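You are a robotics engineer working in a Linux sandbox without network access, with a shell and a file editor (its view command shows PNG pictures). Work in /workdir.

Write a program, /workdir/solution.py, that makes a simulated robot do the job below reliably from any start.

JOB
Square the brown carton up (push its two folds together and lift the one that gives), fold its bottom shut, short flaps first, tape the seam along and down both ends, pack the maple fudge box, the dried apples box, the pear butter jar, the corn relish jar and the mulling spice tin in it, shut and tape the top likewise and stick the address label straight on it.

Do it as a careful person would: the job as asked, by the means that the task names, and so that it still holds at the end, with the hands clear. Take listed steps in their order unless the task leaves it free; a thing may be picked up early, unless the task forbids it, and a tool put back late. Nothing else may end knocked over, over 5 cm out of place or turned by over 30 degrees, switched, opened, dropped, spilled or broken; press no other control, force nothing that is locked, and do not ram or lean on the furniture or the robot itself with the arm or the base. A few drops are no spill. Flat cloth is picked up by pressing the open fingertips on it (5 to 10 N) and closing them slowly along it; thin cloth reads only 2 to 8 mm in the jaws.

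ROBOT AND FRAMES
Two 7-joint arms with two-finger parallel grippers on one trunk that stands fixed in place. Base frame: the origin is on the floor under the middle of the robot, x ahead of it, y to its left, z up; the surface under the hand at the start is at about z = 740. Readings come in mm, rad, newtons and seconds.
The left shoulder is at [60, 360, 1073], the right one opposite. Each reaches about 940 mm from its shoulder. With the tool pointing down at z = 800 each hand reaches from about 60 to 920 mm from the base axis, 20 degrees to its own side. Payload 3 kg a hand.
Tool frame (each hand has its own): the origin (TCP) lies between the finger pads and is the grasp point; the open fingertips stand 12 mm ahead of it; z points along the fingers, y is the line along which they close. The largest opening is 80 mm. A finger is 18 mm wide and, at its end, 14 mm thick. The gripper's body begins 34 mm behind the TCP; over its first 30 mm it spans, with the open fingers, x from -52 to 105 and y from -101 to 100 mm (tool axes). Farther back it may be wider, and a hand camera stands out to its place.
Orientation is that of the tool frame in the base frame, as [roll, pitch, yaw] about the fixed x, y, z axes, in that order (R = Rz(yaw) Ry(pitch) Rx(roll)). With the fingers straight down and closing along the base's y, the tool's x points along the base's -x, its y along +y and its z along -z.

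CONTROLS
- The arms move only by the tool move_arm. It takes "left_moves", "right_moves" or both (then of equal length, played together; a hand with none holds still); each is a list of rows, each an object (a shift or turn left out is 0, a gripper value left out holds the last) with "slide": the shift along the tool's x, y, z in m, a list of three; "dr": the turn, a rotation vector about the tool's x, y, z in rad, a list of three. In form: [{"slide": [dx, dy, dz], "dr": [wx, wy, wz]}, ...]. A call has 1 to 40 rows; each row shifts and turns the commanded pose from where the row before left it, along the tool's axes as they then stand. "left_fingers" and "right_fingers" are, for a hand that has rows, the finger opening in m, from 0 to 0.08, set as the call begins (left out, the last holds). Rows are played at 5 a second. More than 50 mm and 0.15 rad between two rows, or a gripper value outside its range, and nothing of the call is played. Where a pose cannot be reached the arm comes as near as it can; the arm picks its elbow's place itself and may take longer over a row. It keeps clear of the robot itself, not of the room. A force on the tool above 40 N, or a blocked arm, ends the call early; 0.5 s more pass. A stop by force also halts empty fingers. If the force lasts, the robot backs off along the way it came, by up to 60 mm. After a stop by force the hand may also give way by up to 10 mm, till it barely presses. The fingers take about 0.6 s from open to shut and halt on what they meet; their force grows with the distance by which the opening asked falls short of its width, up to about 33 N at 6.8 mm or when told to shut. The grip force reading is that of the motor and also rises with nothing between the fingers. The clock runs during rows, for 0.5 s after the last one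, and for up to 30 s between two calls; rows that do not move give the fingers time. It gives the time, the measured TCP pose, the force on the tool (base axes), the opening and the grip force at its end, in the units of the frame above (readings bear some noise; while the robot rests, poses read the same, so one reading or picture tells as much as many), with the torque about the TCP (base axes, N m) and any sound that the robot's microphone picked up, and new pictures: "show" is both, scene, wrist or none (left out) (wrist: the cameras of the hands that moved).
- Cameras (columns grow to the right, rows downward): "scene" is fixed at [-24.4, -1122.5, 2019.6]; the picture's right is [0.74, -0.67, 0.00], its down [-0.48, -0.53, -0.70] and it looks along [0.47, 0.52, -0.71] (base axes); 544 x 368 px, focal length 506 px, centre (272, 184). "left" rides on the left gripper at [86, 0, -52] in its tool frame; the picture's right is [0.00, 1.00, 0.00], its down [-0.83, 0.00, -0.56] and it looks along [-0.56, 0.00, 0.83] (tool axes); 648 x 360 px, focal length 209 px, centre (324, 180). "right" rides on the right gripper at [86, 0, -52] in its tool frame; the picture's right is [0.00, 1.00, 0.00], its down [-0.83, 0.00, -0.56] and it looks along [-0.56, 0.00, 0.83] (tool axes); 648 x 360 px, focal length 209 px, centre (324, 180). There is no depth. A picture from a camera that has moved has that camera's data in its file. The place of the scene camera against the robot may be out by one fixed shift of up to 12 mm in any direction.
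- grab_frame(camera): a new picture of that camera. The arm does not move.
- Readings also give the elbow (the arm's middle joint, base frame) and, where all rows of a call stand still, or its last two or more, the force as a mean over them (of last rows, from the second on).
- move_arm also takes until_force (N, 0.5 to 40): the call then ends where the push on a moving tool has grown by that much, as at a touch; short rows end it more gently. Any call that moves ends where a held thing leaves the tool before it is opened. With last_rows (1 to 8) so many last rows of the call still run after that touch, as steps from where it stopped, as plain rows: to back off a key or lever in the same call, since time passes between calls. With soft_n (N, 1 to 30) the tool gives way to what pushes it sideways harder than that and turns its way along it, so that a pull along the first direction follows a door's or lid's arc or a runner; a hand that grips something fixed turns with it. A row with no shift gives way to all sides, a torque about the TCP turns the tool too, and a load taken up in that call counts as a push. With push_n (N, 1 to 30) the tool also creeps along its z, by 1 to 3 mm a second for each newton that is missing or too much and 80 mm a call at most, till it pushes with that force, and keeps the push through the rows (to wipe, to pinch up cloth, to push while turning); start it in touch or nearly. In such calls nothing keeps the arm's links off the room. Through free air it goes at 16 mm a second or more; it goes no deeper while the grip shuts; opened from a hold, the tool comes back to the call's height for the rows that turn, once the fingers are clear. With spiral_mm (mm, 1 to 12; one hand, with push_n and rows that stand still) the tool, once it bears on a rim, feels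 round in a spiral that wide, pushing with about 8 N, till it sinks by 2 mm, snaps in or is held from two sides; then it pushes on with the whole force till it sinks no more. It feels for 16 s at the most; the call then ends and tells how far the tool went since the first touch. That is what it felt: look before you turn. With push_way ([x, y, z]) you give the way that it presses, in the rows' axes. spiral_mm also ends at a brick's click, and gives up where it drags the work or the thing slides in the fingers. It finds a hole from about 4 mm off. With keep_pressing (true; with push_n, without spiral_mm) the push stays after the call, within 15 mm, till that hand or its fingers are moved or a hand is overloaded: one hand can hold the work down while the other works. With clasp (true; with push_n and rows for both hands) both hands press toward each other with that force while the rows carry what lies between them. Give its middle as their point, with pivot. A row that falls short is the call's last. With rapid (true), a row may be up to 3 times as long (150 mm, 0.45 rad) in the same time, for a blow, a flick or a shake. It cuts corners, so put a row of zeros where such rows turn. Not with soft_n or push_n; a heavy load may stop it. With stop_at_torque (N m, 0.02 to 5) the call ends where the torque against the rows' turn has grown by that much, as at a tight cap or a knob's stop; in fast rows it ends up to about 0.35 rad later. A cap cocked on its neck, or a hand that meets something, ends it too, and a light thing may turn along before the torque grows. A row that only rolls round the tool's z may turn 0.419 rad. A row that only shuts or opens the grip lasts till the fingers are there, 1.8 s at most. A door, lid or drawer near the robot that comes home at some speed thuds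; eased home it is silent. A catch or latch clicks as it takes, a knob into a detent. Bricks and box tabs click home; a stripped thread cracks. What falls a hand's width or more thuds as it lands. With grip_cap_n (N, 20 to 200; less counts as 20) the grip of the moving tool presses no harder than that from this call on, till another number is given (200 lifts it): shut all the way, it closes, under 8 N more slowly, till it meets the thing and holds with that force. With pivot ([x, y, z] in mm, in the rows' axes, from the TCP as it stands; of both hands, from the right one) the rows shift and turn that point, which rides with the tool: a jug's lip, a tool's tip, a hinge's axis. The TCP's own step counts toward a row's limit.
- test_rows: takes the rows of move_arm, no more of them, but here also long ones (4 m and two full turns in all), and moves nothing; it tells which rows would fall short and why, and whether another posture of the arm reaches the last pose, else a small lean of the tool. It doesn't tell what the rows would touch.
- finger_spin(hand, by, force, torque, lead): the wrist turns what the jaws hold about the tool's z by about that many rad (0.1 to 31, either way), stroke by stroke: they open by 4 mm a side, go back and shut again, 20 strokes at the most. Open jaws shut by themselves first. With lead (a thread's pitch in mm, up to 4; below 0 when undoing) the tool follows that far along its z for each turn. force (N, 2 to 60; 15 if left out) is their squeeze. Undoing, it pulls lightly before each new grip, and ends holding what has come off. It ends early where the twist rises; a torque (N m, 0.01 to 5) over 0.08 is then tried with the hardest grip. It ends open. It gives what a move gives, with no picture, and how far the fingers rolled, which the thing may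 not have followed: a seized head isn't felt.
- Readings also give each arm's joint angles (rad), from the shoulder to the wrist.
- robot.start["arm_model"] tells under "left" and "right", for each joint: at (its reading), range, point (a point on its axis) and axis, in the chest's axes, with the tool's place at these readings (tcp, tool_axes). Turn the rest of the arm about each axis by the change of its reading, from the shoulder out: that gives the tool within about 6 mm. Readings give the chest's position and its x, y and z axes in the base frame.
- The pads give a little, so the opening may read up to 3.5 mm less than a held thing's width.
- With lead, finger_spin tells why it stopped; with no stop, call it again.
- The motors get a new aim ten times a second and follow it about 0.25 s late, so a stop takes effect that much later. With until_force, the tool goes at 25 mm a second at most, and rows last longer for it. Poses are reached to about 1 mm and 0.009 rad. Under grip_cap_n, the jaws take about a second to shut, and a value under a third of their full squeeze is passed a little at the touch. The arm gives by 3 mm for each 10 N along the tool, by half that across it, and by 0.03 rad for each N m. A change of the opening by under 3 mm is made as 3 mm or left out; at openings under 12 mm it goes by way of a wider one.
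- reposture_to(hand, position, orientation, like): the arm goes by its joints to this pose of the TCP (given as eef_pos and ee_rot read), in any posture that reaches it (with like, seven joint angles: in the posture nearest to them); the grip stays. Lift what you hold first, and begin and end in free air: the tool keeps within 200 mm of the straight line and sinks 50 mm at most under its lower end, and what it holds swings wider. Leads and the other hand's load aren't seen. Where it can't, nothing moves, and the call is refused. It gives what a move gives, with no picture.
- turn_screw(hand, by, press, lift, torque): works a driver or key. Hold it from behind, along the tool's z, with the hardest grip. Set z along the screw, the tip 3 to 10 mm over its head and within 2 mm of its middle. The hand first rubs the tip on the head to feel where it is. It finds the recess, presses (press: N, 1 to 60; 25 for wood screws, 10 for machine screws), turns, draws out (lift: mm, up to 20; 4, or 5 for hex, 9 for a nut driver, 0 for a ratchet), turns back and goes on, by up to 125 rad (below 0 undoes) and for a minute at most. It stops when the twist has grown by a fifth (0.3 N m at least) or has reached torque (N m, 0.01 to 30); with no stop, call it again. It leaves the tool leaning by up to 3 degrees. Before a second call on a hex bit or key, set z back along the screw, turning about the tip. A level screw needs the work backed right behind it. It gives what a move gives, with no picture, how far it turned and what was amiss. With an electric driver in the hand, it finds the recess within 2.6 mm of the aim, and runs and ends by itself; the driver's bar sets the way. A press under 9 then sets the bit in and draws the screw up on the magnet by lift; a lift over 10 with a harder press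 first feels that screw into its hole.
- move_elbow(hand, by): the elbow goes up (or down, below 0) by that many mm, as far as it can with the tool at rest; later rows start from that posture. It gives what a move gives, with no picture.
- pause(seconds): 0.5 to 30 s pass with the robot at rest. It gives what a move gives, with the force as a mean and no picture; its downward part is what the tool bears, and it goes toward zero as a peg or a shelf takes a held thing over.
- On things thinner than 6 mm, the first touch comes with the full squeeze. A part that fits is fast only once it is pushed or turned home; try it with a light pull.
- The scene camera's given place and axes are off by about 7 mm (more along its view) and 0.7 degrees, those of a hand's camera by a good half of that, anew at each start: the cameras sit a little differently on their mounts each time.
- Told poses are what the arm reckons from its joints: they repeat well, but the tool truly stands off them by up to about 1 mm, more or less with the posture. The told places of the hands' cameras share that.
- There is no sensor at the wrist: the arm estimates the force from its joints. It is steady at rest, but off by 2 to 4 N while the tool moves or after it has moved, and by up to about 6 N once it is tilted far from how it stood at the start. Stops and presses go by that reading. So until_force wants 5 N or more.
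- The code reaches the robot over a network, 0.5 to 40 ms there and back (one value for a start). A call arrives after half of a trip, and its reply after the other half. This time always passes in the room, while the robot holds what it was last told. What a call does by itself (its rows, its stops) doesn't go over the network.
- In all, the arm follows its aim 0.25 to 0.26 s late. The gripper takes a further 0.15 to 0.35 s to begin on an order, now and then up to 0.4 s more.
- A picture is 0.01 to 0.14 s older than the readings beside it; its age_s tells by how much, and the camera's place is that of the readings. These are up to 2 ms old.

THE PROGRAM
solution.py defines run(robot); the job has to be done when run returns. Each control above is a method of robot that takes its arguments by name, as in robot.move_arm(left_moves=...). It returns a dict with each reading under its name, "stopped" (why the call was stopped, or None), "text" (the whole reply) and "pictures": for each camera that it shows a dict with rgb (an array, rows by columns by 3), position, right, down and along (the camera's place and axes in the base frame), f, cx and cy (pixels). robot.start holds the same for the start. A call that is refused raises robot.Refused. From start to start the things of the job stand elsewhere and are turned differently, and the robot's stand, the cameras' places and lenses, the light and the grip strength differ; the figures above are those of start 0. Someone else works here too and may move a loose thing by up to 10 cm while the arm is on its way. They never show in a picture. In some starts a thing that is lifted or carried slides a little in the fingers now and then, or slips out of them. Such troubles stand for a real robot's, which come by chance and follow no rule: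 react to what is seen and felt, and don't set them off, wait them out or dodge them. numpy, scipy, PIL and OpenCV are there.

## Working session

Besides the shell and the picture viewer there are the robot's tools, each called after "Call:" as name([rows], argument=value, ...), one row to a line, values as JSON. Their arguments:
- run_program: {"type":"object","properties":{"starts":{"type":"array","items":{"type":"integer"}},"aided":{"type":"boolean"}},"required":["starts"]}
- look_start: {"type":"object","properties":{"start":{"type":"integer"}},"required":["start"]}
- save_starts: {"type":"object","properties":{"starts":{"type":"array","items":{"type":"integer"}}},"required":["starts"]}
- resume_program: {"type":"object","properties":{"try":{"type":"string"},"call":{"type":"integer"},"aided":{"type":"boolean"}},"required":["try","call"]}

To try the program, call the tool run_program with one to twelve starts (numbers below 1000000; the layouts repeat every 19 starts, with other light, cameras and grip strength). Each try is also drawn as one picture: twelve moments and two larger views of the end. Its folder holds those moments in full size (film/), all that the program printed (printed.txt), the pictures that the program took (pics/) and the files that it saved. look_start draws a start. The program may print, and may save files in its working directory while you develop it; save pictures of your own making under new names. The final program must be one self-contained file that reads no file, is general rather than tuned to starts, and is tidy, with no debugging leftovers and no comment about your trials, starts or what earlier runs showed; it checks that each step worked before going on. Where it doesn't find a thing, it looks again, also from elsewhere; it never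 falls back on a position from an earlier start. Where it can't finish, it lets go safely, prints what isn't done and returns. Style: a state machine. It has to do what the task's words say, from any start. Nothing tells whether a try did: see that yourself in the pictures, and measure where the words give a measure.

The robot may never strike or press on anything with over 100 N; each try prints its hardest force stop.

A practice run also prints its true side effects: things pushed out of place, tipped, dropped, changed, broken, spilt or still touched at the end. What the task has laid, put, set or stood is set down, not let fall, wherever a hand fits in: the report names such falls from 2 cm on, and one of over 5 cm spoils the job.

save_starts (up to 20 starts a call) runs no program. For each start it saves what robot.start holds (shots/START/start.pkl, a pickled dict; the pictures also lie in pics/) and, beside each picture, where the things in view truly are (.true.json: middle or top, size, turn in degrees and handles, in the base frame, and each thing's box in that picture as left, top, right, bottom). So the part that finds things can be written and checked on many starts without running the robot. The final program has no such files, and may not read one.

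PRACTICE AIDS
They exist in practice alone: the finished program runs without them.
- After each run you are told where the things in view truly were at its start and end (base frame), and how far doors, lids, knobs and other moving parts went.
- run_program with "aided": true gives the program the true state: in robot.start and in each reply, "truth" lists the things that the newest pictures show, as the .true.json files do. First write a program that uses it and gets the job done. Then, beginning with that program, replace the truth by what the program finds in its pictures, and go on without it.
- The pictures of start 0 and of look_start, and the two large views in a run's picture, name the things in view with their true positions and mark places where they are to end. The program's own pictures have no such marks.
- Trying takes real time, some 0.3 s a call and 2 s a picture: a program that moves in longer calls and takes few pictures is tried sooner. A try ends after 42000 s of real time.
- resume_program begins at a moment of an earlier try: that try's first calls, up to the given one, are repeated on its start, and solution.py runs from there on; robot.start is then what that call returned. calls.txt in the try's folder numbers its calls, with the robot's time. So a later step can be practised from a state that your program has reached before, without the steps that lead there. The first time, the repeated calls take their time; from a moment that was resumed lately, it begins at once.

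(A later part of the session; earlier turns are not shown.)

```bash
cd /workdir && cat src/60_skills.py
```

```text
# ---------------------------------------------------------------- skills

# Where the two hands look at the table from: x, y, z, yaw and tilt.
STATIONS = [((620, 150, 1010, 0, 0), (620, -380, 1010, 0, 0)),
            ((700, 130, 960, -80, -20), (700, -480, 960, -80, -20)),
            ((620, -20, 960, 60, 5), (700, -450, 960, 80, 5)),
            ((600, 270, 940, -25, 0), (670, -600, 950, 0, 0)),
            ((640, 140, 930, -10, 10), (700, -230, 950, 25, 10))]
# Where the gun is turned between lying and hanging, and how it is taken to be towed.
GUN_READY = level(600, -560, TABLE + 35, -10)
GUN_TOWS = [Pose((x, 0, 29.5), down(yaw, pitch))
            for x, yaw, pitch in ((20, 0, 0), (-30, 0, 25), (0, 180, 0), (0, 180, 25))]
# How hard the roller presses (N), and how far it gives (mm a newton) in the line of the gun and across it.
ROLLER_PUSH, END_GIVE, SIDE_GIVE = 8.5, 0.32, 0.8
USUAL_DEPTH = ROLLER_PUSH * END_GIVE
# How far the roller sags for each mm by which the twisting gun pries the jaws open.
TWIST_SAG = 9.5


def other_hand(hand):
    return RIGHT if hand == LEFT else LEFT


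def within(a, b, mm, degrees):
    distance, angle = a.gap(b)
    return distance <= mm and angle <= degrees


def require(condition, otherwise):
    if not condition:
        raise Trouble(otherwise)


class Skills:
    """What the robot knows of the table, and the moves that the steps of the job share."""

    def __init__(self, robot):
        self.body = Body(robot)
        self.eyes = Eyes(self.body)
        self.layout = self.carton = None
        self.opened = 2.0
        self.held = {}
        self.gun_grip, self.gun_stowed = None, True
        self.idle = np.zeros(3)

    @property
    def free_height(self):
        """A height of the TCP at which a hand passes over everything."""
        return TABLE + (self.carton.top + FLAP + 45 if self.carton else 140 + 1.3 * self.opened)

    def travel(self, poses, **options):
        self.body.travel(poses, self.free_height, **options)

    def stand_by(self, *hands):
        away = {hand: REST[hand] for hand in hands if not within(self.body.aim[hand], REST[hand], 15, 10)}
        if away:
            self.travel(away, fingers=dict.fromkeys(away, 80))
        for hand in away:
            self.body.rest(hand)

    def visit(self, station):
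        """Takes both hands to a station and gives their shots."""
        poses = {hand: Pose((x, y, max(z, self.free_height)), down(yaw, tilt))
                 for hand, (x, y, z, yaw, tilt) in zip(HANDS, station)}
        self.travel(poses, fingers=dict.fromkeys(HANDS, 80))
        return [self.eyes.shoot(hand) for hand in HANDS]

    # ---- after a mishap

    def let_go(self):
        """Puts back what the hands still hold and takes them clear of everything."""
        body = self.body
        body.settle(*HANDS)
        for hand, (good, _) in list(self.held.items()):
            if not self.holds(hand):
                del self.held[hand]
                self.note_fall(good, body.pose(hand).raised(TABLE).p)
        if self.gun_grip and body.width(RIGHT) < 15:
            self.layout.gun, self.gun_grip = level(*self.held_gun.at(100, 0, 0)[:2], TABLE, 0), None
        for hand in (RIGHT, LEFT):
            if hand in self.held:
                self.put_back(hand)
            elif hand == RIGHT and self.gun_grip:
                self.return_gun()
            elif body.width(hand) < 8:
                body.grip(hand, 25)
            clear = body.aim[hand].ahead(-30)
            with contextlib.suppress(Trouble):
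                body.go(hand, clear, clear.raised(max(clear.p[2], self.free_height + 60)), step=20)
            body.rest(hand)

    def note_fall(self, good, point):
        """A good that has slipped out lies in the carton, or any way up near a point."""
        good.frame, good.fallen = level(*point, good.frame.yaw), True
        if self.carton and self.carton.lower == SHUT:
            x, y, _ = self.carton.frame.inv() @ point
            good.packed = abs(x) < HALF_LONG and abs(y) < HALF_WIDE - 10

    def look_round(self, stations):
        """Finds the carton and the goods anew."""
        views = [self.eyes.develop(shot) for station in stations for shot in self.visit(station)]
        if self.carton:
            self.see_carton(views)
            self.watch(dict.fromkeys(range(4), (-110, 93)))
        else:
            self.see_lying(views, np.arange(2, 100, 8), 110)
        for view in views:
            view.cover(self.carton_room())
        for good in self.layout.goods:
            if not good.packed and (good.fallen or not self.see_good(good, views, 20)):
                good.fallen = True
                require(self.see_good(good, views, 500), "the %s is not in sight" % good.name)

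    # ---- the goods

    def carton_room(self):
        return self.carton.solids(self.carton.frame) if self.carton else flat_solids(self.layout.flat)

    def see_good(self, good, views, reach):
        """Finds a good near where it last stood; tells whether it did."""
        area, taken = self.layout.around(good.frame, reach), self.layout.obstacles(but=good)
        shapes = [good.upright] + (good.upright.toppled() if good.fallen else [])
        _, frame, shape = max(((*find_good(views, shape, area, taken), shape) for shape in shapes),
                              key=lambda result: result[0])
        if frame:
            turned = 0 if shape.kind == "drum" else wrap(frame.yaw - good.frame.yaw, 180)
            good.shape, good.frame = shape, level(*frame.p, good.frame.yaw + turned)
        return frame is not None

    def come_over(self, hand, good, pose, opening):
        """Hovers over a good; gives the pose corrected for where it is, or None if it was moved."""
        planned, shape = good.frame, good.shape
        self.travel({hand: pose.raised(pose.p[2] + 50)}, fingers={hand: opening})
        require(self.see_good(good, self.eyes.look(hand), 110), "the %s is not where it was" % good.name)
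        stayed = good.shape == shape and within(good.frame, planned, 7, 7)
        return good.frame @ planned.inv() @ pose if stayed else None

    def take(self, hand, good, grasp):
        """Closes a hand on a good; tells whether it did."""
        pose = self.come_over(hand, good, grasp_pose(good, good.frame, grasp), good.shape.width + SPARE_OPENING)
        if pose is None:
            return False
        require(self.body.go(hand, pose.moved(EZ * 50), pose, step=10, until_force=12),
                "the fingers met something over the %s" % good.name)
        width = self.body.grip(hand, 0, grip_cap_n=20)
        if not -12 < width - good.shape.width < 4:
            self.body.grip(hand, good.shape.width + SPARE_OPENING)
            raise Trouble("the %s is not in the jaws" % good.name)
        self.held[hand] = good, pose
        return True

    def holds(self, hand):
        good, _ = self.held[hand]
        return self.body.width(hand) > good.shape.width - 12

    def load(self, hand):
        """The solids of the good that a hand carries."""
        good, taken_at = self.held[hand]
        return good.solids(self.body.pose(hand) @ taken_at.inv() @ good.frame)

    def release(self, hand, spare):
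        good, _ = self.held[hand]
        require(self.holds(hand), "the %s has slipped out" % good.name)
        self.body.grip(hand, good.shape.width + spare, grip_cap_n=200)
        del self.held[hand]

    def set_down(self, hand, pose):
        """Lowers the held good from above a pose till it stands, lets go and rises."""
        self.body.go(hand, pose.moved(EZ * 20), step=15)
        self.body.go(hand, pose.moved(-EZ * 2), step=3, until_force=7)
        self.release(hand, SPARE_OPENING)
        self.body.shift(hand, EZ * 65, step=15)

    def put_back(self, hand):
        _, taken_at = self.held[hand]
        self.travel({hand: taken_at.moved(EZ * 30)}, step=25)
        self.set_down(hand, taken_at)

    def park(self, good, hand, grasp, spot):
        if self.take(hand, good, grasp):
            start, goal = self.body.aim[hand], grasp_pose(good, spot, grasp._replace(yaw=spot.yaw, roll=0))
            lift = carry_height(good, start, goal, self.layout.obstacles(but=good) + self.carton_room())
            self.body.shift(hand, EZ * 25, step=8)
            self.body.travel({hand: goal.moved(EZ * lift)}, start.p[2] + lift, step=25)
            self.set_down(hand, goal)
            good.frame = spot
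            require(self.see_good(good, self.eyes.look(hand), 50), "the %s is not where it was put" % good.name)

    def draw_out(self, good, hand, pose, shift):
        pose = self.come_over(hand, good, pose, 0)
        if pose:
            self.body.go(hand, pose.moved(EZ * 35), pose.moved(EZ * 4), step=10, until_force=12)
            self.body.go(hand, pose.moved(-EZ * 3), pose.moved(shift - EZ * 3), step=4)
            self.body.shift(hand, EZ * 45, step=15)
            good.frame = good.frame.moved(shift / 2)
            require(self.see_good(good, self.eyes.look(hand), 80), "the %s is not where it was drawn" % good.name)

    def make_ready(self, goods):
        """Moves one of these goods toward a place from which it can be packed."""
        for plan, move in ((self.layout.parking_move, self.park), (self.layout.sliding_move, self.draw_out)):
            for good in goods:
                how = plan(good, self.carton_room())
                if how:
                    self.stand_by(other_hand(how[0]))
                    return move(good, *how)
        raise Trouble("there is no way to move the %s" % goods[0].name)

    # ---- the carton

    def see_lying(self, views, angles, reach=30):
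        """Finds the lying carton and how far it stands open; tells whether it has stayed where it was."""
        before = self.layout.flat
        frame, opened, score = find_lying_carton(views, before, angles, reach)
        require(score > 0.25, "the lying carton is not where it was")
        self.layout.flat, self.opened = frame, opened
        return within(frame, before, 8, 4)

    def see_carton(self, views, flaps=None, skews=(0,)):
        """Measures the standing carton; tells whether it has stayed where it was."""
        before, trial = self.carton.frame, copy.deepcopy(self.carton)
        require(trial.measure(views, 110, flaps or {}, skews) > 0.25, "the carton does not stand where it did")
        vars(self.carton).update(vars(trial))
        return within(self.carton.frame, before, 8, 4)

    def watch_pose(self, hand):
        """A pose from which a hand looks down at the carton over one of its corners."""
        carton, side = self.carton, 1 if hand == RIGHT else -1
        height = max(carton.top + 130, self.free_height - TABLE)
        return Pose(carton.frame.at(-130 * side, 120 * side, height), down(carton.frame.yaw - 131 + 90 * side))

    def beside(self):
        """A pose from which the right hand looks at the carton and leaves the room over it free."""
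        carton = self.carton
        return Pose(carton.frame.at(-30, 270, self.free_height - TABLE), down(carton.inward(RIGHT_SIDE), 15))

    def watch(self, flaps=None, skews=(0,)):
        """Measures the carton from two opposite corners, and gives the views."""
        self.travel({hand: self.watch_pose(hand) for hand in HANDS}, fingers=dict.fromkeys(HANDS, 80))
        views = self.eyes.look(*HANDS)
        self.see_carton(views, flaps, skews)
        return views

    def approach(self, hovers, fingers):
        """Brings hands to poses that go by the carton's place; tells whether it has stayed there."""
        self.travel(hovers, fingers=fingers)
        return self.see_carton(self.eyes.look(*HANDS))

    def on_flap(self, side, angle, radius, tilt, along=0.0, edge=None):
        """The pose with the fingertips on the outer face of an upper flap, were it at this angle."""
        if edge is None:
            edge = np.interp(angle + tilt - 90, (-8, 8), (-9, 9))
        return tips_at(self.carton.on_flap(side, angle, radius, along), down(self.carton.inward(side), tilt), edge)

    def on_top(self, side, x, y, height, tilt=0.0):
        """The pose with the fingertips over the shut top, the hand leaning toward a side."""
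        return tips_at(self.carton.over(x, y, height), down(self.carton.inward(side), tilt), edge=9 if tilt else 0)

    def pinch_flap(self, hand, *poses):
        require(self.body.go(hand, *poses, step=10, until_force=10), "the fingers met the flap's edge")
        require(2 < self.body.grip(hand, 0) < 6, "the flap is not in the jaws")

    def carry_by_flap(self, side, goal):
        """Pinches an upright flap with the right hand and takes the carton to a goal."""
        carton, body = self.carton, self.body

        def pinch(radius):
            angle = carton.upper[side]
            return Pose(carton.on_flap(side, angle, radius, face=0), down(carton.inward(side) + 90))

        self.stand_by(LEFT)
        if self.approach({RIGHT: pinch(110)}, {RIGHT: 40}):
            self.pinch_flap(RIGHT, pinch(110), pinch(60))
            start = body.aim[RIGHT]
            end = goal @ carton.frame.inv() @ start
            body.go(RIGHT, start.moved(EZ * 3), end.moved(EZ * 3), end, step=10, swing=4)
            carton.frame = goal
            body.grip(RIGHT, 40)
            body.shift(RIGHT, EZ * 60, step=20)
            self.watch()

    def draw_along(self, hand, goal):
        """Draws the carton to a goal with a hand that presses on its top."""
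        self.body.go(hand, goal @ self.carton.frame.inv() @ self.body.aim[hand], step=8, swing=3)
        self.carton.frame = goal

    def see_label(self, views):
        """Finds the label on its feeder; tells whether it has stayed where it was."""
        before = self.layout.label
        frame = find_label(views, self.layout.around(before @ Pose(EX * LABEL_LONG / 2), 110))
        require(frame, "the label is not on its feeder")
        self.layout.label = frame
        return within(frame, before, 8, 4)

    # ---- the tape gun

    @property
    def held_gun(self):
        return self.body.pose(RIGHT) @ self.gun_grip.inv()

    def hand_reaches(self, pose):
        return self.body.reaches(RIGHT, pose) and self.body.reaches(RIGHT, pose.raised(835))

    def see_gun(self, views):
        """Finds the gun near where it last lay; tells whether it has stayed there."""
        before = self.layout.gun
        frame, score = fit(gun_solids(), before, views, 110, 15)
        if score < 0.5:
            frame = find_gun(views, self.layout.around(before, 300))
        require(frame, "the tape gun is not where it was")
        self.layout.gun, stayed = frame, within(frame, before, 8, 4)
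        if self.gun_stowed and not stayed:
            self.layout.gun_home = frame
        return stayed

    def look_at_gun(self):
        """Looks at the gun from above, with the hand no farther out than it easily reaches."""
        shoulder = self.body.chain[RIGHT].points[1]
        way = (self.layout.gun.at(60, 0, 0) - shoulder) * (1, 1, 0)
        pose = Pose(shoulder + unit(way) * min(np.linalg.norm(way), 720), down(yaw_of(way), 10)).raised(930)
        self.body.travel({RIGHT: pose}, 835, fingers={RIGHT: 50})
        self.see_gun(self.eyes.look(RIGHT))

    def close_on_gun(self, grip, run_up=0.0):
        """Closes the right hand on the gun's handle; gives False if the gun was moved meanwhile."""
        body = self.body
        body.travel({RIGHT: (self.layout.gun @ grip).raised(835)}, 835, fingers={RIGHT: 50})
        if not self.see_gun(self.eyes.look(RIGHT)):
            return False
        pose, self.gun_stowed = self.layout.gun @ grip, False
        first, last = (pose.moved(self.layout.gun.R[:, 0] * run_up * share) for share in (-1, 0.7))
        require(body.go(RIGHT, first.raised(835), first.moved(EZ * 8), step=10, until_force=12),
                "the fingers met the tape gun")
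        body.go(RIGHT, first.moved(EZ * 2), last.moved(EZ * 2), last, step=3, opening=32)
        require(abs(body.grip(RIGHT, 0, grip_cap_n=200) - 22) < 3, "the tape gun is not in the jaws")
        return True

    def lift_gun(self):
        """Tells whether the right hand has lifted the gun."""
        if not self.close_on_gun(GUN_GRIP, run_up=8):
            return False
        self.gun_grip = GUN_GRIP
        self.body.shift(RIGHT, EZ * 22, step=5)
        return True

    def open_from_gun(self):
        self.body.grip(RIGHT, 50)
        self.body.go(RIGHT, self.body.aim[RIGHT].raised(835), step=20)

    def tow_gun(self, goal):
        """Takes the gun's handle with the fingertips and slides it over the table toward a goal."""
        start = self.layout.gun
        for share, grip in itertools.product((1, 0.5, 0.25), GUN_TOWS):
            end = start.toward(goal, share)
            if self.hand_reaches(start @ grip) and self.hand_reaches(end @ grip):
                if self.close_on_gun(grip):
                    self.body.go(RIGHT, end @ grip, step=8, swing=3)
                    self.layout.gun = end
                    self.open_from_gun()
                return
        raise Trouble("the tape gun lies out of reach")

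    def gun_place(self):
        """The place nearest to the gun's own at which the hand can take it up or lay it down."""
        way = unit((self.body.chain[RIGHT].points[1] - self.layout.gun_home.p) * (1, 1, 0))
        places = (self.layout.gun_home.moved(way * mm) for mm in range(0, 400, 8))
        return next((place for place in places if self.hand_reaches((place @ GUN_GRIP).moved(-way * 6))),
                    GUN_READY.raised(TABLE))

    def see_gun_hanging(self, views):
        """Finds how the gun has settled in the jaws: how far it droops and how far it has slid."""
        def settled(droop, slide):
            return GUN_GRIP.swung(GUN_GRIP.at(0, 0, -6), EY, -droop).moved(-EX * slide)

        def score(how, spread):
            return edge_score(gun_solids()[2:], self.body.pose(RIGHT) @ settled(*how).inv(), views, 4.0, (), spread)[0]

        best = vec(0, 0)
        for spread, steps in ((2, (range(-6, 18), range(-3, 25, 3))), (0, (np.arange(-1, 1.1, 0.25), range(-2, 3)))):
            best = max((best + step for step in itertools.product(*steps)), key=lambda how: score(how, spread))
        self.gun_grip = settled(*best)
        return best, score(best, 0)

    def swing_gun(self, goal):
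        """Turns the gun between lying and hanging, low over the table."""
        poses = [self.body.aim[RIGHT].toward(goal, share) for share in np.linspace(0.1, 1, 10)]
        lows = [min(part.corners[:, 2].min() for part in gun_solids(pose @ self.gun_grip.inv())) for pose in poses]
        self.body.go(RIGHT, *(pose.moved(EZ * max(0, TABLE + 35 - low)) for pose, low in zip(poses, lows)),
                     step=24, swing=4)

    def return_gun(self):
        """Takes the gun off the carton and round its right side, and lays it down."""
        body, place = self.body, self.gun_place()
        if self.held_gun.R[2, 2] < 0.9:
            x, y, _ = self.carton.frame.inv() @ self.held_gun @ ROLLER
            seam, across, _ = self.carton.frame.R.T
            if y < 100:
                away = 35 if x > HALF_LONG + 8 else -15 if x < -HALF_LONG else 0
                with contextlib.suppress(Trouble):
                    body.shift(RIGHT, seam * away + EZ * 12, step=6)
                clear = self.roller_pose(x + away, 30, 0)
                body.go(RIGHT, clear, clear.moved(across * 150), step=20, swing=4)
            self.swing_gun(GUN_READY @ self.gun_grip)
        pose = place @ self.gun_grip
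        body.go(RIGHT, body.aim[RIGHT].raised(pose.p[2] + 35), pose.moved(EZ * 20), step=15, swing=4)
        body.settle(RIGHT)
        body.go(RIGHT, pose.moved(EZ * 10), pose, step=3, until_force=12)
        require(body.width(RIGHT) > 15, "the tape gun has slipped out")
        self.layout.gun, self.gun_grip = place, None
        self.open_from_gun()

    def roller_pose(self, x, height, lean):
        """The pose that has the gun's roller at a point along the seam, the gun leaning forward."""
        seam = self.carton.frame.R[:, 0]
        s, c = sin_cos(lean)
        R = axes(np.cross(EZ, seam), -EZ * c - seam * s)
        return Pose(self.carton.over(x, 0, height) - R @ ROLLER, R) @ self.gun_grip

    def roll(self, *points, step=4.0, swing=3.0):
        """Moves the roller through points (x, height, lean); the gun turns about it."""
        roller = Pose(self.gun_grip.inv() @ ROLLER)
        keys = [self.body.aim[RIGHT] @ roller] + [self.roller_pose(*point) @ roller for point in points]
        poses = [a.toward(b, share) @ roller.inv() for a, b in zip(keys, keys[1:])
                 for share in np.linspace(0, 1, 2 + int(a.gap(b)[1] / 7))[1:]]
        self.body.go(RIGHT, *poses, step=step, swing=swing)

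    def roller_push(self, way):
        """How hard the roller presses one way, given as (along the seam, up)."""
        return (self.carton.frame.R.T @ (self.idle - self.body.force(RIGHT)))[[0, 2]] @ way

    def bear_on(self, point, lean, way, give):
        """Advances the roller from free air to a surface, and gives how far along the way that is."""
        point, way = vec(*point), vec(*way)
        self.body.settle(RIGHT)
        self.idle = self.body.force(RIGHT)
        for _ in range(12):
            self.roll((*point, lean), step=3)
            if self.roller_push(way) > 3:
                return (point @ way - give * self.roller_push(way)) * way.sum()
            point += way * 3
        raise Trouble("the roller does not meet the carton")

    def roll_pressing(self, keys, depth):
        """Rolls through keys (x, height, lean, facing), as much deeper as the push needs; gives that depth.

        At x and height the roller would just touch, and facing is the angle under the seam in which it presses.
        """
        for x, height, lean, facing in keys:
            s, c = sin_cos(facing)
            self.roll((x + c * depth, height - s * depth, lean), step=5)
            require(self.roller_push((s, c)) < ROLLER_PUSH, "the roller is caught")
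            depth += 0.8 * END_GIVE * (ROLLER_PUSH - self.roller_push((c, -s)))
        return depth
```

Call:
resume_program(try="087_start42", call=86, aided=true)

```text
start 42: the program ran to its end; ended at 538 s after 157 calls; force stops 1, the hardest at 47 N; side effects: parcel back bottom is still touched; parcel gun is still touched; picture: runs/090_start42/film.png
truly, at the start (base frame, mm): brown carton middle [749.0, -267.0, 742.0], turned -91.0 degrees; maple fudge box middle [731.0, -48.0, 758.0], turned 129.0 degrees; brown carton inside top [700.0, -266.0, 818.0], turned -91.0 degrees; dried apples box middle [715.0, 56.0, 762.0], turned -82.0 degrees; pear butter jar middle [607.0, -17.0, 763.0], turned -108.0 degrees; corn relish jar middle [582.0, 199.0, 763.0], turned -92.0 degrees; mulling spice tin middle [631.0, 106.0, 760.0], turned -68.0 degrees; address label middle [887.0, 30.0, 815.0], turned -86.0 degrees; brown carton back bottom flap middle [654.0, -415.0, 751.0], turned to 0.0 degrees (shut 90.0, open 0.0); brown carton right bottom flap middle [657.0, -446.0, 744.0], turned to -0.0 degrees (shut 90.0, open 0.0); brown carton front bottom flap middle [655.0, -265.0, 742.0], turned to 0.0 degrees (shut 90.0, open 0.0); brown carton left bottom flap middle [660.0, -235.0, 748.0], turned to 0.0 degrees (shut 90.0, open 0.0); brown carton back wall middle [747.0, -417.0, 751.0], turned to 178.0 degrees (shut 90.0, open 0.0); brown carton right wall middle [747.0, -447.0, 744.0], turned to 2.0 degrees (shut 90.0, open 0.0); label feeder middle [913.0, 32.0, 777.0], turned -86.0 degrees; brown carton left wall middle [750.0, -237.0, 748.0], turned to 2.0 degrees (shut 90.0, open 0.0)
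truly, at the end (base frame, mm): brown carton middle [594.0, -244.0, 871.0], turned -28.0 degrees; dried apples box middle [623.0, 278.0, 762.0], turned -107.0 degrees; address label middle [887.0, 30.0, 815.0], turned -86.0 degrees; brown carton back bottom flap middle [655.0, -146.0, 927.0], turned to 90.2 degrees (shut 90.0, open 0.0); brown carton back wall middle [673.0, -112.0, 871.0], turned to 92.5 degrees (shut 90.0, open 0.0); red tape gun middle [511.0, -310.0, 1044.0], turned -62.0 degrees; brown carton left bottom flap middle [572.0, -147.0, 923.0], turned to 89.9 degrees (shut 90.0, open 0.0); brown carton front bottom flap middle [612.0, -211.0, 927.0], turned to 89.9 degrees (shut 90.0, open 0.0); brown carton right bottom flap middle [695.0, -210.0, 923.0], turned to 89.9 degrees (shut 90.0, open 0.0); brown carton left wall middle [540.0, -127.0, 871.0], turned to 87.5 degrees (shut 90.0, open 0.0); brown carton right wall middle [727.0, -229.0, 871.0], turned to 87.5 degrees (shut 90.0, open 0.0); brown carton left top flap middle [540.0, -127.0, 782.0], turned to 0.0 degrees (shut 90.0, open 0.0); brown carton right top flap middle [727.0, -229.0, 782.0], turned to -0.0 degrees (shut 90.0, open 0.0); brown carton front top flap middle [594.0, -244.0, 778.0], turned to 0.8 degrees (shut 90.0, open 0.0); label feeder middle [913.0, 32.0, 777.0], turned -86.0 degrees
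truly, parts that move: brown carton back bottom flap turns from 90 (shut) to 0 (open) degrees: 0 at the start, -0.1 to 90.3 on the way, 90.2 at the end; brown carton right bottom flap turns from 90 (shut) to 0 (open) degrees: -0 at the start, -0 to 113.7 on the way, 89.9 at the end; brown carton front bottom flap turns from 90 (shut) to 0 (open) degrees: 0 at the start, -3.6 to 90.1 on the way, 89.9 at the end; brown carton left bottom flap turns from 90 (shut) to 0 (open) degrees: 0 at the start, 0 to 112.7 on the way, 89.9 at the end; brown carton back wall turns from 90 (shut) to 0 (open) degrees: 178 at the start, 45 to 178 on the way, 92.5 at the end; brown carton right wall turns from 90 (shut) to 0 (open) degrees: 2 at the start, 2 to 135 on the way, 87.5 at the end; brown carton left wall turns from 90 (shut) to 0 (open) degrees: 2 at the start, 2 to 135 on the way, 87.5 at the end; brown carton back top flap turns from 90 (shut) to 0 (open) degrees: 0 at the start, 0 to 2.5 on the way, 0.4 at the end
stow gun: a move was cut short: out of reach
recover: a move was cut short: out of reach
recover: a move was cut short: out of reach
recover: a move was cut short: out of reach
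recover: a move was cut short: out of reach
recover: a move was cut short: out of reach
recover: a move was cut short: out of reach
Not done: tape the bottom; pack the goods; fold the top shut; tape the top; stick the label on
ended #243 t=538
```

```bash
cd /workdir && cut -c1-210 runs/090_start42/log.txt | grep -v "^   (" | sed -n 1,220p
```

```text
== stand #86 t=0
  #87 t=178 L[640  24 912] e[-0.1  0.9  0. ] F[-1.1 -0.6  1. ] w59.9 R[ 634 -409  892] e[-0.4  0.8  0.3] F[-2.1  0.1  0.4] w59.9 
  #88 t=182 L[ 463 -154  742] e[ 0.7 -0.5  0.1] F[-1.2  0.2  2.5] w28.1 
 >#90 see_lying [ 638.8 -121.5] -91.0 op26 true - kw154 lw25 rw25 sc0.51 3.4s
  #91 t=188 L[ 518 -155  742] e[ 0.1 -0.3 -0.3] F[-1.6 -1.1  1.9] w28.1 
  #92 t=190 L[ 518 -155  742] e[ 0.1 -0.2 -0.4] F[-1.5 -1.1  1.8] w3.3 g35 
  #93 t=192 R[ 634 -387  811] e[ 0.1  0.3 -0.2] F[-2.2  1.9 -0.5] w59.9 
  #94 t=197 R[ 638 -139  855] e[-0.  -0.2  0.8] F[-0.9 -0.6  0.3] w59.9 
  #95 t=205 
  #96 t=209 R[ 635 -314  875] e[ 0.1 -0.3 -0.3] F[-2.   0.2  0.4] w59.9 
  #97 t=210 R[ 634 -444  955] e[ 0.5 -0.6  0.1] F[ 0.7 -0.7 -0.8] w59.9 
 >#98 see_lying [ 634.7 -118.5] -91.2 op91 true - fb0 ft0 kw89 lw90 rw90 sc0.54 3.4s
  #99 t=217 R[ 541 -480 1060] e[ 0.6 -0.4 -0.4] F[ 0.5 -0.1 -1.8] w79.9 
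  #100 t=218 repose R[ 540 -480 1060] e[-0.9  0.6  0.8] F[ 1.5  0.2 -0.8] w79.9 
  #101 t=220 L[ 518 -154  821] e[ 0.3  0.2 -0.6] F[-1.8 -0.8 -2.9] w3.3 
  #102 t=226 L[ 556 -105 1030] e[ 2.1 -0.2 -0.4] F[ 0.   2.2 -1.3] w3.3 
  #103 t=228 L[ 598 -152 1024] e[ 0.9 -1.4 -1. ] F[-2.1  1.3 -1.4] w3.3 
  #104 t=230 L[ 598 -151  991] e[ 1.3 -0.9 -0.1] F[-3.5  0.7  2.5] w3.3 
  #105 t=232 L[ 598 -151  990] e[ 1.4 -0.9 -1.4] F[-1.4  1.1  0.7] w30.3 
  #106 t=233 L[ 598 -151 1069] e[ 1.2 -0.4 -1. ] F[-0.2  0.   0.4] w30.3 
== bottom_short #106 t=233
  #107 t=237 L[ 662  104 1057] e[ 2.  -1.1 -1.2] F[-1.4 -0.7 -0.9] w79.5 R[ 613 -246 1057] e[ 0.8 -0.4 -0.5] F[-1.  -0.8  0.1] w79.9 
 >#109 see_carton [643.9 -80.8] 122.7 sk87 [ 0 -7  0  2] true [  3.9  77.  131. ] yaw+0 tilt90 fb0 kw93 lw86 rw86 sc0.39 6.1s
  #110 t=245 L[ 557  -89 1036] e[-1.4  0.1 -0.6] F[-2.9  0.3  0.1] w39.6 R[ 730 -226 1036] e[ 0.1 -0.6  0.1] F[-1.1 -1.9 -1.2] w50.0 
 >#112 see_carton [644. -82.] 124.2 sk87 [ 0 -7  0  2] true [  7.1  76.2 131. ] yaw-1 tilt90 fb0 ft0 kw93 lw86 rw86 sc0.49 3.0s
  #113 t=251 L[560 -93 986] e[1.1 0.3 0. ] F[-1.1  0.2  2.1] w39.6 
  #114 t=253 L[560 -93 986] e[1.3 0.3 0.2] F[-0.7  0.1  2.3] w3.3 g35 
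  #115 t=255 R[ 727 -213  981] e[0.4 0.2 0.7] F[ 2.1 -1.4 -0.5] w50.0 
  #116 t=259 R[ 687 -154  964] e[ 1.9 -0.7  9.4] F[ 5.8 -4.6 18.2] w50.0 
  #117 t=260 R[ 691 -157  956] e[ 5.2 -3.6 31.5] F[ 7.1 -6.5  0.9] w50.0 stopped in row 5 (right hand): the force on the tool passed its limit at 47 N (the readings are from after the stop); the commanded pose 
  #118 t=263 R[ 730 -221 1055] e[-1.5  0.2 -1.1] F[ 0.9 -0.1 -0.3] w50.0 
  #119 t=264 L[558 -92 986] e[-0.8  1.1 -0.6] F[-1.4 -1.1  1.6] w40.3 
== bottom_short #119 t=264
  #120 t=267 L[ 666   98 1060] e[-1.9  1.5  2.1] F[0.4 1.1 0.8] w79.9 R[ 614 -252 1055] e[-2.   1.4 -2.7] F[ 0.1 -0.2 -1.1] w79.9 
 >#122 see_carton [639.8 -73.3] 124.5 sk90 [ 0 10  0  1] true [ -0.4  76.5 131. ] yaw-1 tilt90 fb0 kw89 lw90 rb13 rw90 sc0.43 6.0s
  #123 t=275 L[ 557  -89 1036] e[ 0.5 -1.  -0.7] F[0.6 0.7 0.1] w40.0 R[ 730 -216 1036] e[ 0.2 -0.4 -0.5] F[ 1.1  0.3 -0.9] w50.0 
 >#125 see_carton [640.2 -72.9] 124.6 sk90 [ 0 10  0  1] true [ -0.3  77.1 131. ] yaw-1 tilt90 fb0 kw89 lw90 rb13 rw90 sc0.53 2.9s
  #126 t=281 L[557 -88 986] e[ 0.1  0.1 -0.1] F[-0.3  0.6  1. ] w40.0 
  #127 t=283 L[557 -88 986] e[ 0.2  0.1 -0.2] F[-0.3  0.7  1.1] w3.3 g35 
  #128 t=285 R[ 723 -204  980] e[-0.4  0.2  0.5] F[ 2.6 -2.  -1.7] w50.0 
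  #129 t=288 R[ 684 -146  959] e[-0.1  1.6  4. ] F[2.  1.1 7.1] w50.0 
  #130 t=290 R[ 684 -145  928] e[-0.3  2.5  2.9] F[1.8 1.8 6.6] w50.0 
  #131 t=293 R[ 731 -214 1057] e[0.4 0.5 0.3] F[ 1.4  0.5 -0.6] w50.0 
  #132 t=295 L[557 -88 986] e[ 0.   0.2 -0.2] F[-1.7  0.8  1.1] w40.3 
== bottom_short #132 t=295
  #133 t=297 L[ 665  103 1057] e[-0.3  0.4 -0.9] F[-2.8  0.1 -0.3] w79.9 R[ 615 -248 1058] e[-0.2  0.1 -0.2] F[ 0.1 -1.3  0.5] w79.9 
 >#135 see_carton [640.6 -72.9] 124.9 sk90 [ 0 55  0  2] true [  0.6  76.  131. ] yaw+0 tilt90 fb0 ft0 kw90 lw89 rb56 rw89 sc0.42 5.9s
  #136 t=306 L[ 549   69 1037] e[-0.7  0.3  0.6] F[0.4 0.7 2.1] w50.0 R[ 724  -57 1036] e[-0.1  1.1 -0.7] F[-1.   0.4 -0.4] w40.0 
 >#138 see_carton [640.2 -72.1] 125.0 sk90 [ 0 55  0  2] true [ -0.4  76.1 131. ] yaw+0 tilt90 fb0 ft0 kt0 kw90 lw89 rb56 rw89 sc0.55 2.9s
  #139 t=311 R[723 -58 985] e[ 0.1 -0.7 -0.9] F[-1.5 -0.4 -0.4] w40.0 
  #140 t=313 R[723 -58 986] e[ 0.2 -1.5 -0.3] F[-1.2 -1.6 -0.9] w3.3 g35 
  #141 t=315 L[557  58 980] e[ 0.7 -0.5 -0.4] F[-0.7  1.6  2.5] w50.0 
  #142 t=319 L[597   0 960] e[ 1.  -2.3  5.2] F[-0.2  3.8 12.9] w50.0 
  #143 t=320 L[597  -1 927] e[ 1.2 -2.6  2.1] F[ 1.5 -0.4  8.5] w50.0 
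  #144 t=323 L[ 550   69 1056] e[ 1.4 -0.5  0.1] F[-1.3  0.8  3.5] w50.0 
  #145 t=325 R[724 -58 986] e[ 0.4 -1.2 -0.6] F[-1.  -0.2 -0.6] w40.3 
== bottom_short #145 t=325
  #146 t=327 L[ 665  102 1057] e[ 1.2 -0.9 -0.7] F[-2.1  0.3  2.5] w79.9 R[ 616 -248 1057] e[-0.6 -0.7 -0.5] F[ 0.4 -0.1 -3.3] w79.9 
 >#148 see_carton [641. -73.] 124.7 sk90 [ 0 55  0 54] true [  1.1  77.1 131. ] yaw+0 tilt90 fb0 ft0 kb0 kw90 lb56 lw89 rb56 rw89 sc0.42 6.0s
== turn #148 t=327
  #149 t=337 L[ 520  330 1059] e[ 0.5  0.2 -0.9] F[-1.7 -1.   0.5] w79.9 
  #150 t=338 repose L[ 520  331 1060] e[-0.5  0.8  1.2] F[-1.5 -0.6  0.4] w79.9 
  #151 t=341 R[ 578 -116 1037] e[0.4 0.7 0.5] F[ 1.1 -0.3 -0.2] w40.0 
 >#153 see_carton [641.4 -73. ] 124.9 sk90 [ 0 55  0 54] true [  1.6  77.4 131. ] yaw+0 tilt90 fb0 ft0 kb0 kw90 lb56 lw89 rb56 rw89 sc0.56 3.0s
  #154 t=346 R[ 578 -118  986] e[-0.4 -0.5 -0.4] F[-0.4  0.3  0.7] w40.0 
  #155 t=348 R[ 578 -118  986] e[-0.5 -0.5 -0.4] F[-0.6  0.3  0.7] w3.3 g35 
  #156 t=352 R[ 586 -238  986] e[ 0.1 -0.7 -0.6] F[-1.1 -0.4  1.1] w3.3 
  #157 t=353 R[ 586 -238  986] e[ 0.1 -0.7 -0.6] F[-0.4  0.2  0.4] w40.3 
  #158 t=354 R[ 586 -239 1045] e[-0.1 -1.1 -0.9] F[ 0.5  1.1 -1.2] w40.3 
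  #159 t=358 L[ 565   -4 1057] e[ 1.4 -0.6 -0.7] F[-0.2 -0.5  0.3] w79.9 R[ 681 -338 1057] e[ 0.7 -0.6 -1.2] F[-1.6  1.7 -1.2] w79.9 
 >#161 see_carton [ 623.2 -171.4] 151.0 sk90 [ 0 55  0 54] true [  1.2  76.8 131. ] yaw+1 tilt90 fb0 ft0 kb0 kt0 kw92 lb56 lw87 rb56 rw87 sc0.47 2.8s
== turn #161 t=358
== long_flaps #161 t=358
  #162 t=364 L[ 644 -135 1050] e[ 0.  -0.4  0.1] F[-1.2  0.  -0.5] w79.9 R[ 538 -380 1038] e[-1.4 -0.1  0.1] F[-0.7 -1.7  0.4] w69.9 
 >#164 see_carton [ 621.3 -171.8] 151.7 sk90 [ 0 55  0 54] true [  0.6  75.5 131. ] yaw+0 tilt90 fb0 kb0 kt0 kw92 lb56 lw87 rb56 rw87 sc0.46 2.5s
  #165 t=368 R[ 592 -287 1004] e[ 0.5 -0.2  0.6] F[ 3.3  0.1 -0.2] w69.9 
  #166 t=369 L[ 641 -135  995] e[0.1 0.1 0.4] F[-1.8 -2.1  0. ] w79.9 
  #167 t=372 L[ 642 -135  934] e[ 0.3 -0.3  1.3] F[-1.7 -0.4  4.6] w79.9 
  #168 t=377 R[ 624 -225  939] e[0.1 1.1 5.1] F[-0.4  0.4 12.5] w69.9 
  #169 t=379 L[ 641 -135 1060] e[-0.4 -0.1 -0.2] F[-1.2  0.3 -0.1] w79.9 
  #170 t=382 L[ 597  -89 1002] e[-0.6  0.4 -0.6] F[-1.1  0.6  3.3] w79.9 
  #171 t=387 L[ 564 -152  945] e[-1.  -1.8  3.4] F[ 0.2 -1.2  8.1] w79.5 
  #172 t=389 R[ 589 -289  943] e[-0.6  1.1  0.4] F[ 2.9 -0.6  1.6] w69.9 
  #173 t=390 L[ 564 -152  944] e[-1.1 -2.   9.6] F[-1.5  3.5 19.4] w79.5 
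  #174 t=394 R[ 680 -338 1059] e[0.8 0.6 0.6] F[-1.4 -0.8 -1.8] w79.9 
 >#176 see_carton [ 632.5 -172.7] 148.9 sk90 [85 90 91 90] true [  1.4  78.2 131. ] yaw+2 tilt90 fb88 ft0 kb90 kt1 kw92 lb89 lw87 rb89 rw87 sc0.49 2.4s
  #177 t=400 R[ 539 -480 1059] e[-0.8 -0.2 -0.6] F[-1.   0.1 -1. ] w79.9 
  #178 t=401 repose R[ 540 -480 1060] e[ 0.3 -0.1  0.5] F[-1.6  0.9 -1.5] w79.9 
== fetch_gun #178 t=401
  #179 t=404 R[ 725 -622  929] e[-0.3  0.3 -0.6] F[-1.   0.9 -0.4] w50.0 
 >#180 see_gun [ 669.7 -644.1] 19.0 true [ 0.9 -1.3 29. ] yaw-0 tilt0 sc0.76 0.7s
  #181 t=407 R[ 713 -630  836] e[ 0.4 -0.3  0.5] F[ 0.4  0.6 -1.1] w50.0 
 >#182 see_gun [ 669.3 -645. ] 18.9 true [ 1.6 -0.6 29. ] yaw+0 tilt0 sc0.79 0.7s
  #183 t=411 R[ 704 -633  761] e[-0.6 -0.3  0.7] F[-0.7  0.8 -1.1] w50.0 
  #184 t=413 R[ 717 -629  753] e[-0.2 -0.4  0.8] F[ 0.9  1.2 -0.4] w31.8 
  #185 t=416 R[ 717 -629  753] e[-0.6 -0.4  0.7] F[0.5 2.1 0.2] w21.8 g36 
  #186 t=417 R[ 717 -629  774] e[-0.7 -0.2 -0.5] F[ 1.2  1.1 -5.4] w21.8 
== hang_gun #186 t=417
  #187 t=420 R[ 645 -568  788] e[ 0.4 -0.2  0.2] F[-0.9  0.5 -2.2] w21.8 
  #188 t=429 R[ 624 -348 1098] e[ 0.9  0.7 -0.5] F[ 3.3  2.3 -2.8] w21.8 
  #189 t=432 R[ 659 -291 1099] e[1.5 0.6 0.2] F[ 1.2 -0.3 -6. ] w21.8 
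  #190 t=434 R[ 651 -304 1164] e[1.8 1.7 0.6] F[ 1.8  0.6 -2.5] w21.8 
== start_tape #190 t=434
  #191 t=436 R[ 760 -228 1150] e[1.6 0.3 0.5] F[ 1.6  1.8 -3.7] w21.8 
 > roll [-70  38 -10] push 0.4 -3.7
 >#192 hanging (array([ 1., -3.]), np.float64(0.8045197826320842)) true [ 0.1 -0.  27.7] [93.5 17.4 28.2] in fit [96.3 17.4 29.1] 0.7s
  #193 test right hand would fall short: row 1 (row 1: joint 7 at its end (1 is at the shoul
  #194 test every row is in reach
  #195 t=443 R[ 906 -317  968] e[ 1.5 -0.2  0.9] F[ 3.   0.3 -3.3] w21.8 
 > roll [-138.  -52.  -52.] push 2.4 -3.3
  #196 t=444 R[ 903 -315  967] e[ 1.4 -0.4  0.2] F[ 2.7  0.8 -3.1] w21.8 
 > roll [-134.  -52.  -52.] push 1.9 -3.1
  #197 t=445 R[ 898 -313  966] e[-0.3 -0.2 -0.6] F[ 2.3 -0.8 -4.3] w21.8 
 > roll [-130.  -52.  -52.] push 0.5 -1.2
  #198 t=446 R[ 896 -312  967] e[ 0.2 -0.7  0.6] F[ 2.7 -0.5 -4.2] w21.8 
 > roll [-127.  -52.  -52.] push 0.7 -1.1
  #199 t=446 R[ 893 -310  966] e[ 0.1 -0.1 -0.3] F[ 3.5 -1.3 -2.7] w21.8 
 > roll [-124.  -52.  -52.] push 1.8 0.4
  #200 t=447 R[ 890 -308  967] e[-0.1 -0.4  0.2] F[ 2.3 -1.4 -3.6] w21.8 
 > roll [-121.  -52.  -52.] push 0.8 -0.5
  #201 t=448 R[ 888 -308  967] e[ 0.5 -1.6  0.4] F[ 6.2 -3.2 -3.9] w21.8 heard: rip
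 > roll [-118.  -52.  -52.] push 5.1 -0.8
  #202 t=449 R[ 887 -308  967] e[ 1.6 -3.3  0.6] F[10.2 -5.8 -3.1] w21.8 
 > roll [-115.  -52.  -52.] push 9.8 0.0
  #203 t=452 R[ 886 -307 1014] e[ 1.1 -2.   0.5] F[ 8.3 -5.3 -5.1] w22.2 heard: rip, rip
 > roll [-111.5   -8.   -52. ] push 7.9 -2.0
  #204 t=460 R[ 805 -256 1121] e[0.1 0.8 0.6] F[ 2.6  0.9 -4.7] w21.8 
  #205 t=462 R[ 784 -243 1131] e[0.1 1.1 1. ] F[ 2.  -0.6 -3.4] w21.8 
 > roll [-100   17  -10] push 0.1 -0.3
  #206 t=463 R[ 784 -244 1126] e[-0.  -0.2  0. ] F[ 2.   0.5 -2.5] w21.8 
 > roll [-100.   13.  -10.] push -0.6 0.9
  #207 t=464 R[ 783 -244 1124] e[-0.5 -0.1  0.1] F[ 2.3  1.4 -3. ] w21.8 
 > roll [-100.   10.  -10.] push -0.8 0.4
  #208 t=465 R[ 784 -244 1122] e[-0.2  0.   1.1] F[3.8 0.8 1. ] w21.8 heard: rip
 > roll [-100.    7.  -10.] push 0.8 4.4
  #209 t=466 R[ 780 -242 1121] e[-0.2 -0.4  1.9] F[3.9 1.2 2.6] w21.8 
 > roll [-96.    5.7 -10. ] push 0.7 6.0
  #210 t=467 R[ 772 -237 1121] e[-0.  -0.4  2.6] F[ 3.4 -0.8  4.2] w21.8 
 > roll [-86.   5. -10.] push 1.3 7.6
  #211 t=468 R[ 750 -222 1121] e[0.6 0.6 2.5] F[ 2.2 -0.8  5.9] w21.8 heard: rip
 > roll [-60.    4.8 -10. ] push 0.3 9.3
== run_tape #211 t=468
  #212 t=470 R[ 725 -208 1121] e[0.3 0.4 2.3] F[ 2.9 -1.2  5.5] w21.8 heard: rip
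 > roll [-30.    7.3 -10. ] push 1.1 8.9
  #213 t=472 R[ 704 -194 1121] e[0.9 0.7 2.4] F[ 0.8 -0.8  4.1] w21.8 heard: rip
 > roll [ -4.    7.4 -10. ] push -0.9 7.5
  #214 t=474 L[ 548 -139  969] e[-0.1  0.5 -0.8] F[-0.6  0.3  0.9] w79.9 
  #215 t=476 L[603 -10 968] e[-0.6 -0.9 -0.1] F[-2.2 -1.1  1.7] w20.0 
  #216 t=479 L[ 643 -102  954] e[ 0.2 -0.9 -0.7] F[ 1.5 -0.5  4.5] w20.0 
  #217 t=481 L[ 644 -102  942] e[ 1.2 -0.9  9.2] F[-0.4  0.5 23. ] w19.6 
  #218 t=483 R[ 670 -174 1126] e[0.5 0.8 2.7] F[3.6 0.8 6. ] w21.8 heard: rip
 > roll [18.   7.1 -5. ] push 0.6 9.4
  #219 t=485 R[ 640 -155 1130] e[0.9 1.  2.9] F[ 4.1 -1.   4.3] w21.8 heard: rip
 > roll [38.   7.4  0. ] push 2.0 7.7
  #220 t=488 R[ 595 -128 1133] e[0.7 1.4 3.6] F[ 5.7 -0.7  5.9] w21.8 heard: rip, rip
 > roll [63.   7.2  8. ] push 3.2 9.3
  #221 t=491 R[ 560 -107 1133] e[0.7 1.3 3.3] F[5.1 0.  8.1] w21.8 heard: rip
 > roll [83.   7.4 14. ] push 2.3 11.5
  #222 t=493 R[ 530  -90 1130] e[0.6 0.9 2.3] F[ 3.5 -0.4  5.6] w21.8 heard: rip
 > roll [98.   8.1 20. ] push 1.2 9.0
  #223 t=501 R[ 420  -23 1064] e[ 0.6  1.3 -0.2] F[ 1.7 -0.2 -2.7] w21.8 
  #224 t=508 R[375   5 966] e[ 1.4  2.2 -0.2] F[ 1.8  1.  -2.5] w21.8 
 > roll [125  -8  86] push -1.0 0.9
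  #225 t=509 R[376   2 966] e[-0.8  0.7  0.1] F[ 1.   0.7 -2.5] w21.8 heard: rip
 > roll [121.  -8.  86.] push -0.5 0.0
  #226 t=510 R[377   1 966] e[-3.1  1.9 -0.3] F[-3.   4.  -1.6] w21.8 
 > roll [118.  -8.  86.] push -5.7 0.9
  #227 t=511 R[379   0 962] e[-2.   1.  -0.2] F[-2.8  2.5 -3.5] w21.8 
 > roll [117.1 -12.   86. ] push -4.7 -1.0
  #228 t=512 R[379   0 952] e[-2.7  1.4 -0.4] F[-3.5  3.5 -2.4] w21.8 heard: rip
 > roll [116.1 -22.   86. ] push -5.8 0.1
  #229 t=513 R[380  -1 936] e[-1.9  0.8 -0.3] F[-2.1  2.2 -2.8] w21.8 heard: rip
 > roll [115.4 -38.   86. ] push -4.0 -0.3
  #230 t=515 R[380  -1 918] e[-2.6  1.3 -0.3] F[-5.2  4.9 -3.2] w21.8 
 > roll [114.3 -56.   86. ] push -8.0 -0.7
  #231 t=521 R[ 435  -34 1016] e[-0.8  0.7 -0.5] F[ 0.4  0.7 -2.6] w22.2 
 > roll [110.9 -56.   52. ] push -1.0 -0.1
  #232 t=523 R[ 453  -44 1032] e[-1.2  0.7 -0.6] F[-0.3  0.3 -3.9] w22.2 
 > roll [110.9 -56.   44. ] push -1.4 -1.4
  #233 t=525 R[ 464  -51 1041] e[-1.4  0.6 -0.6] F[-0.2  2.  -3.4] w22.2 heard: snap
 > roll [112.4 -56.   39. ] push -2.2 -0.9
== stow_gun #233 t=525
  #234 t=527 R[ 435  -33 1053] e[-0.4  0.4 -0.7] F[ 2.6 -0.5 -4.5] w22.2 
  #235 t=531 R[ 465 -226 1150] e[-0.2  0.4  0. ] F[ 3.3  0.3 -3.2] w22.2 
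  #236 t=533 R[ 489 -273 1099] e[-156.3  295.3  311.7] F[ 2.6  1.1 -2.9] w22.2 right hand out of reach, approached as far as the arm can: row 6 (row 6: joint 5, 6 at its end (1 is at the shoulder); short by 7.0
== recover #236 t=533
  #237 t=534 R[ 490 -273 1097] e[-155.7  295.1  309.4] F[ 3.1  0.9 -2.2] w22.2 right hand out of reach, approached as far as the arm can: row 1 (row 1: joint 5, 6 at its end (1 is at the shoulder); short by 13.
== recover #237 t=534
  #238 t=534 R[ 491 -273 1094] e[-154.9  294.6  306.9] F[ 2.6  0.4 -2.4] w22.2 right hand out of reach, approached as far as the arm can: row 1 (row 1: joint 5, 6 at its end (1 is at the shoulder); short by 13.
== recover #238 t=534
  #239 t=535 R[ 491 -274 1092] e[-154.2  294.5  304.5] F[ 3.2  0.5 -2.9] w22.2 right hand out of reach, approached as far as the arm can: row 1 (row 1: joint 5, 6 at its end (1 is at the shoulder); short by 13.
== recover #239 t=535
  #240 t=536 R[ 492 -275 1090] e[-153.8  293.3  302.8] F[ 4.1 -0.8 -2.6] w22.2 right hand out of reach, approached as far as the arm can: row 1 (row 1: joint 5, 6 at its end (1 is at the shoulder); short by 13.
== recover #240 t=536
  #241 t=536 R[ 492 -275 1088] e[-153.4  293.1  300.2] F[ 4.  -1.7 -3.9] w22.2 right hand out of reach, approached as far as the arm can: row 1 (row 1: joint 5, 6 at its end (1 is at the shoulder); short by 13.
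== recover #241 t=536
  #242 t=537 R[ 493 -275 1085] e[-152.2  292.7  297.9] F[ 2.4 -0.4 -4. ] w22.2 right hand out of reach, approached as far as the arm can: row 1 (row 1: joint 5, 6 at its end (1 is at the shoulder); short by 13.
== give_up #242 t=537
  #243 t=538 R[ 493 -277 1083] e[-152.1  291.4  295.5] F[ 1.2 -1.2 -4.2] w22.2 right hand out of reach, approached as far as the arm can: row 1 (row 1: joint 5, 6 at its end (1 is at the shoulder); short by 13.
== report #243 t=538
```

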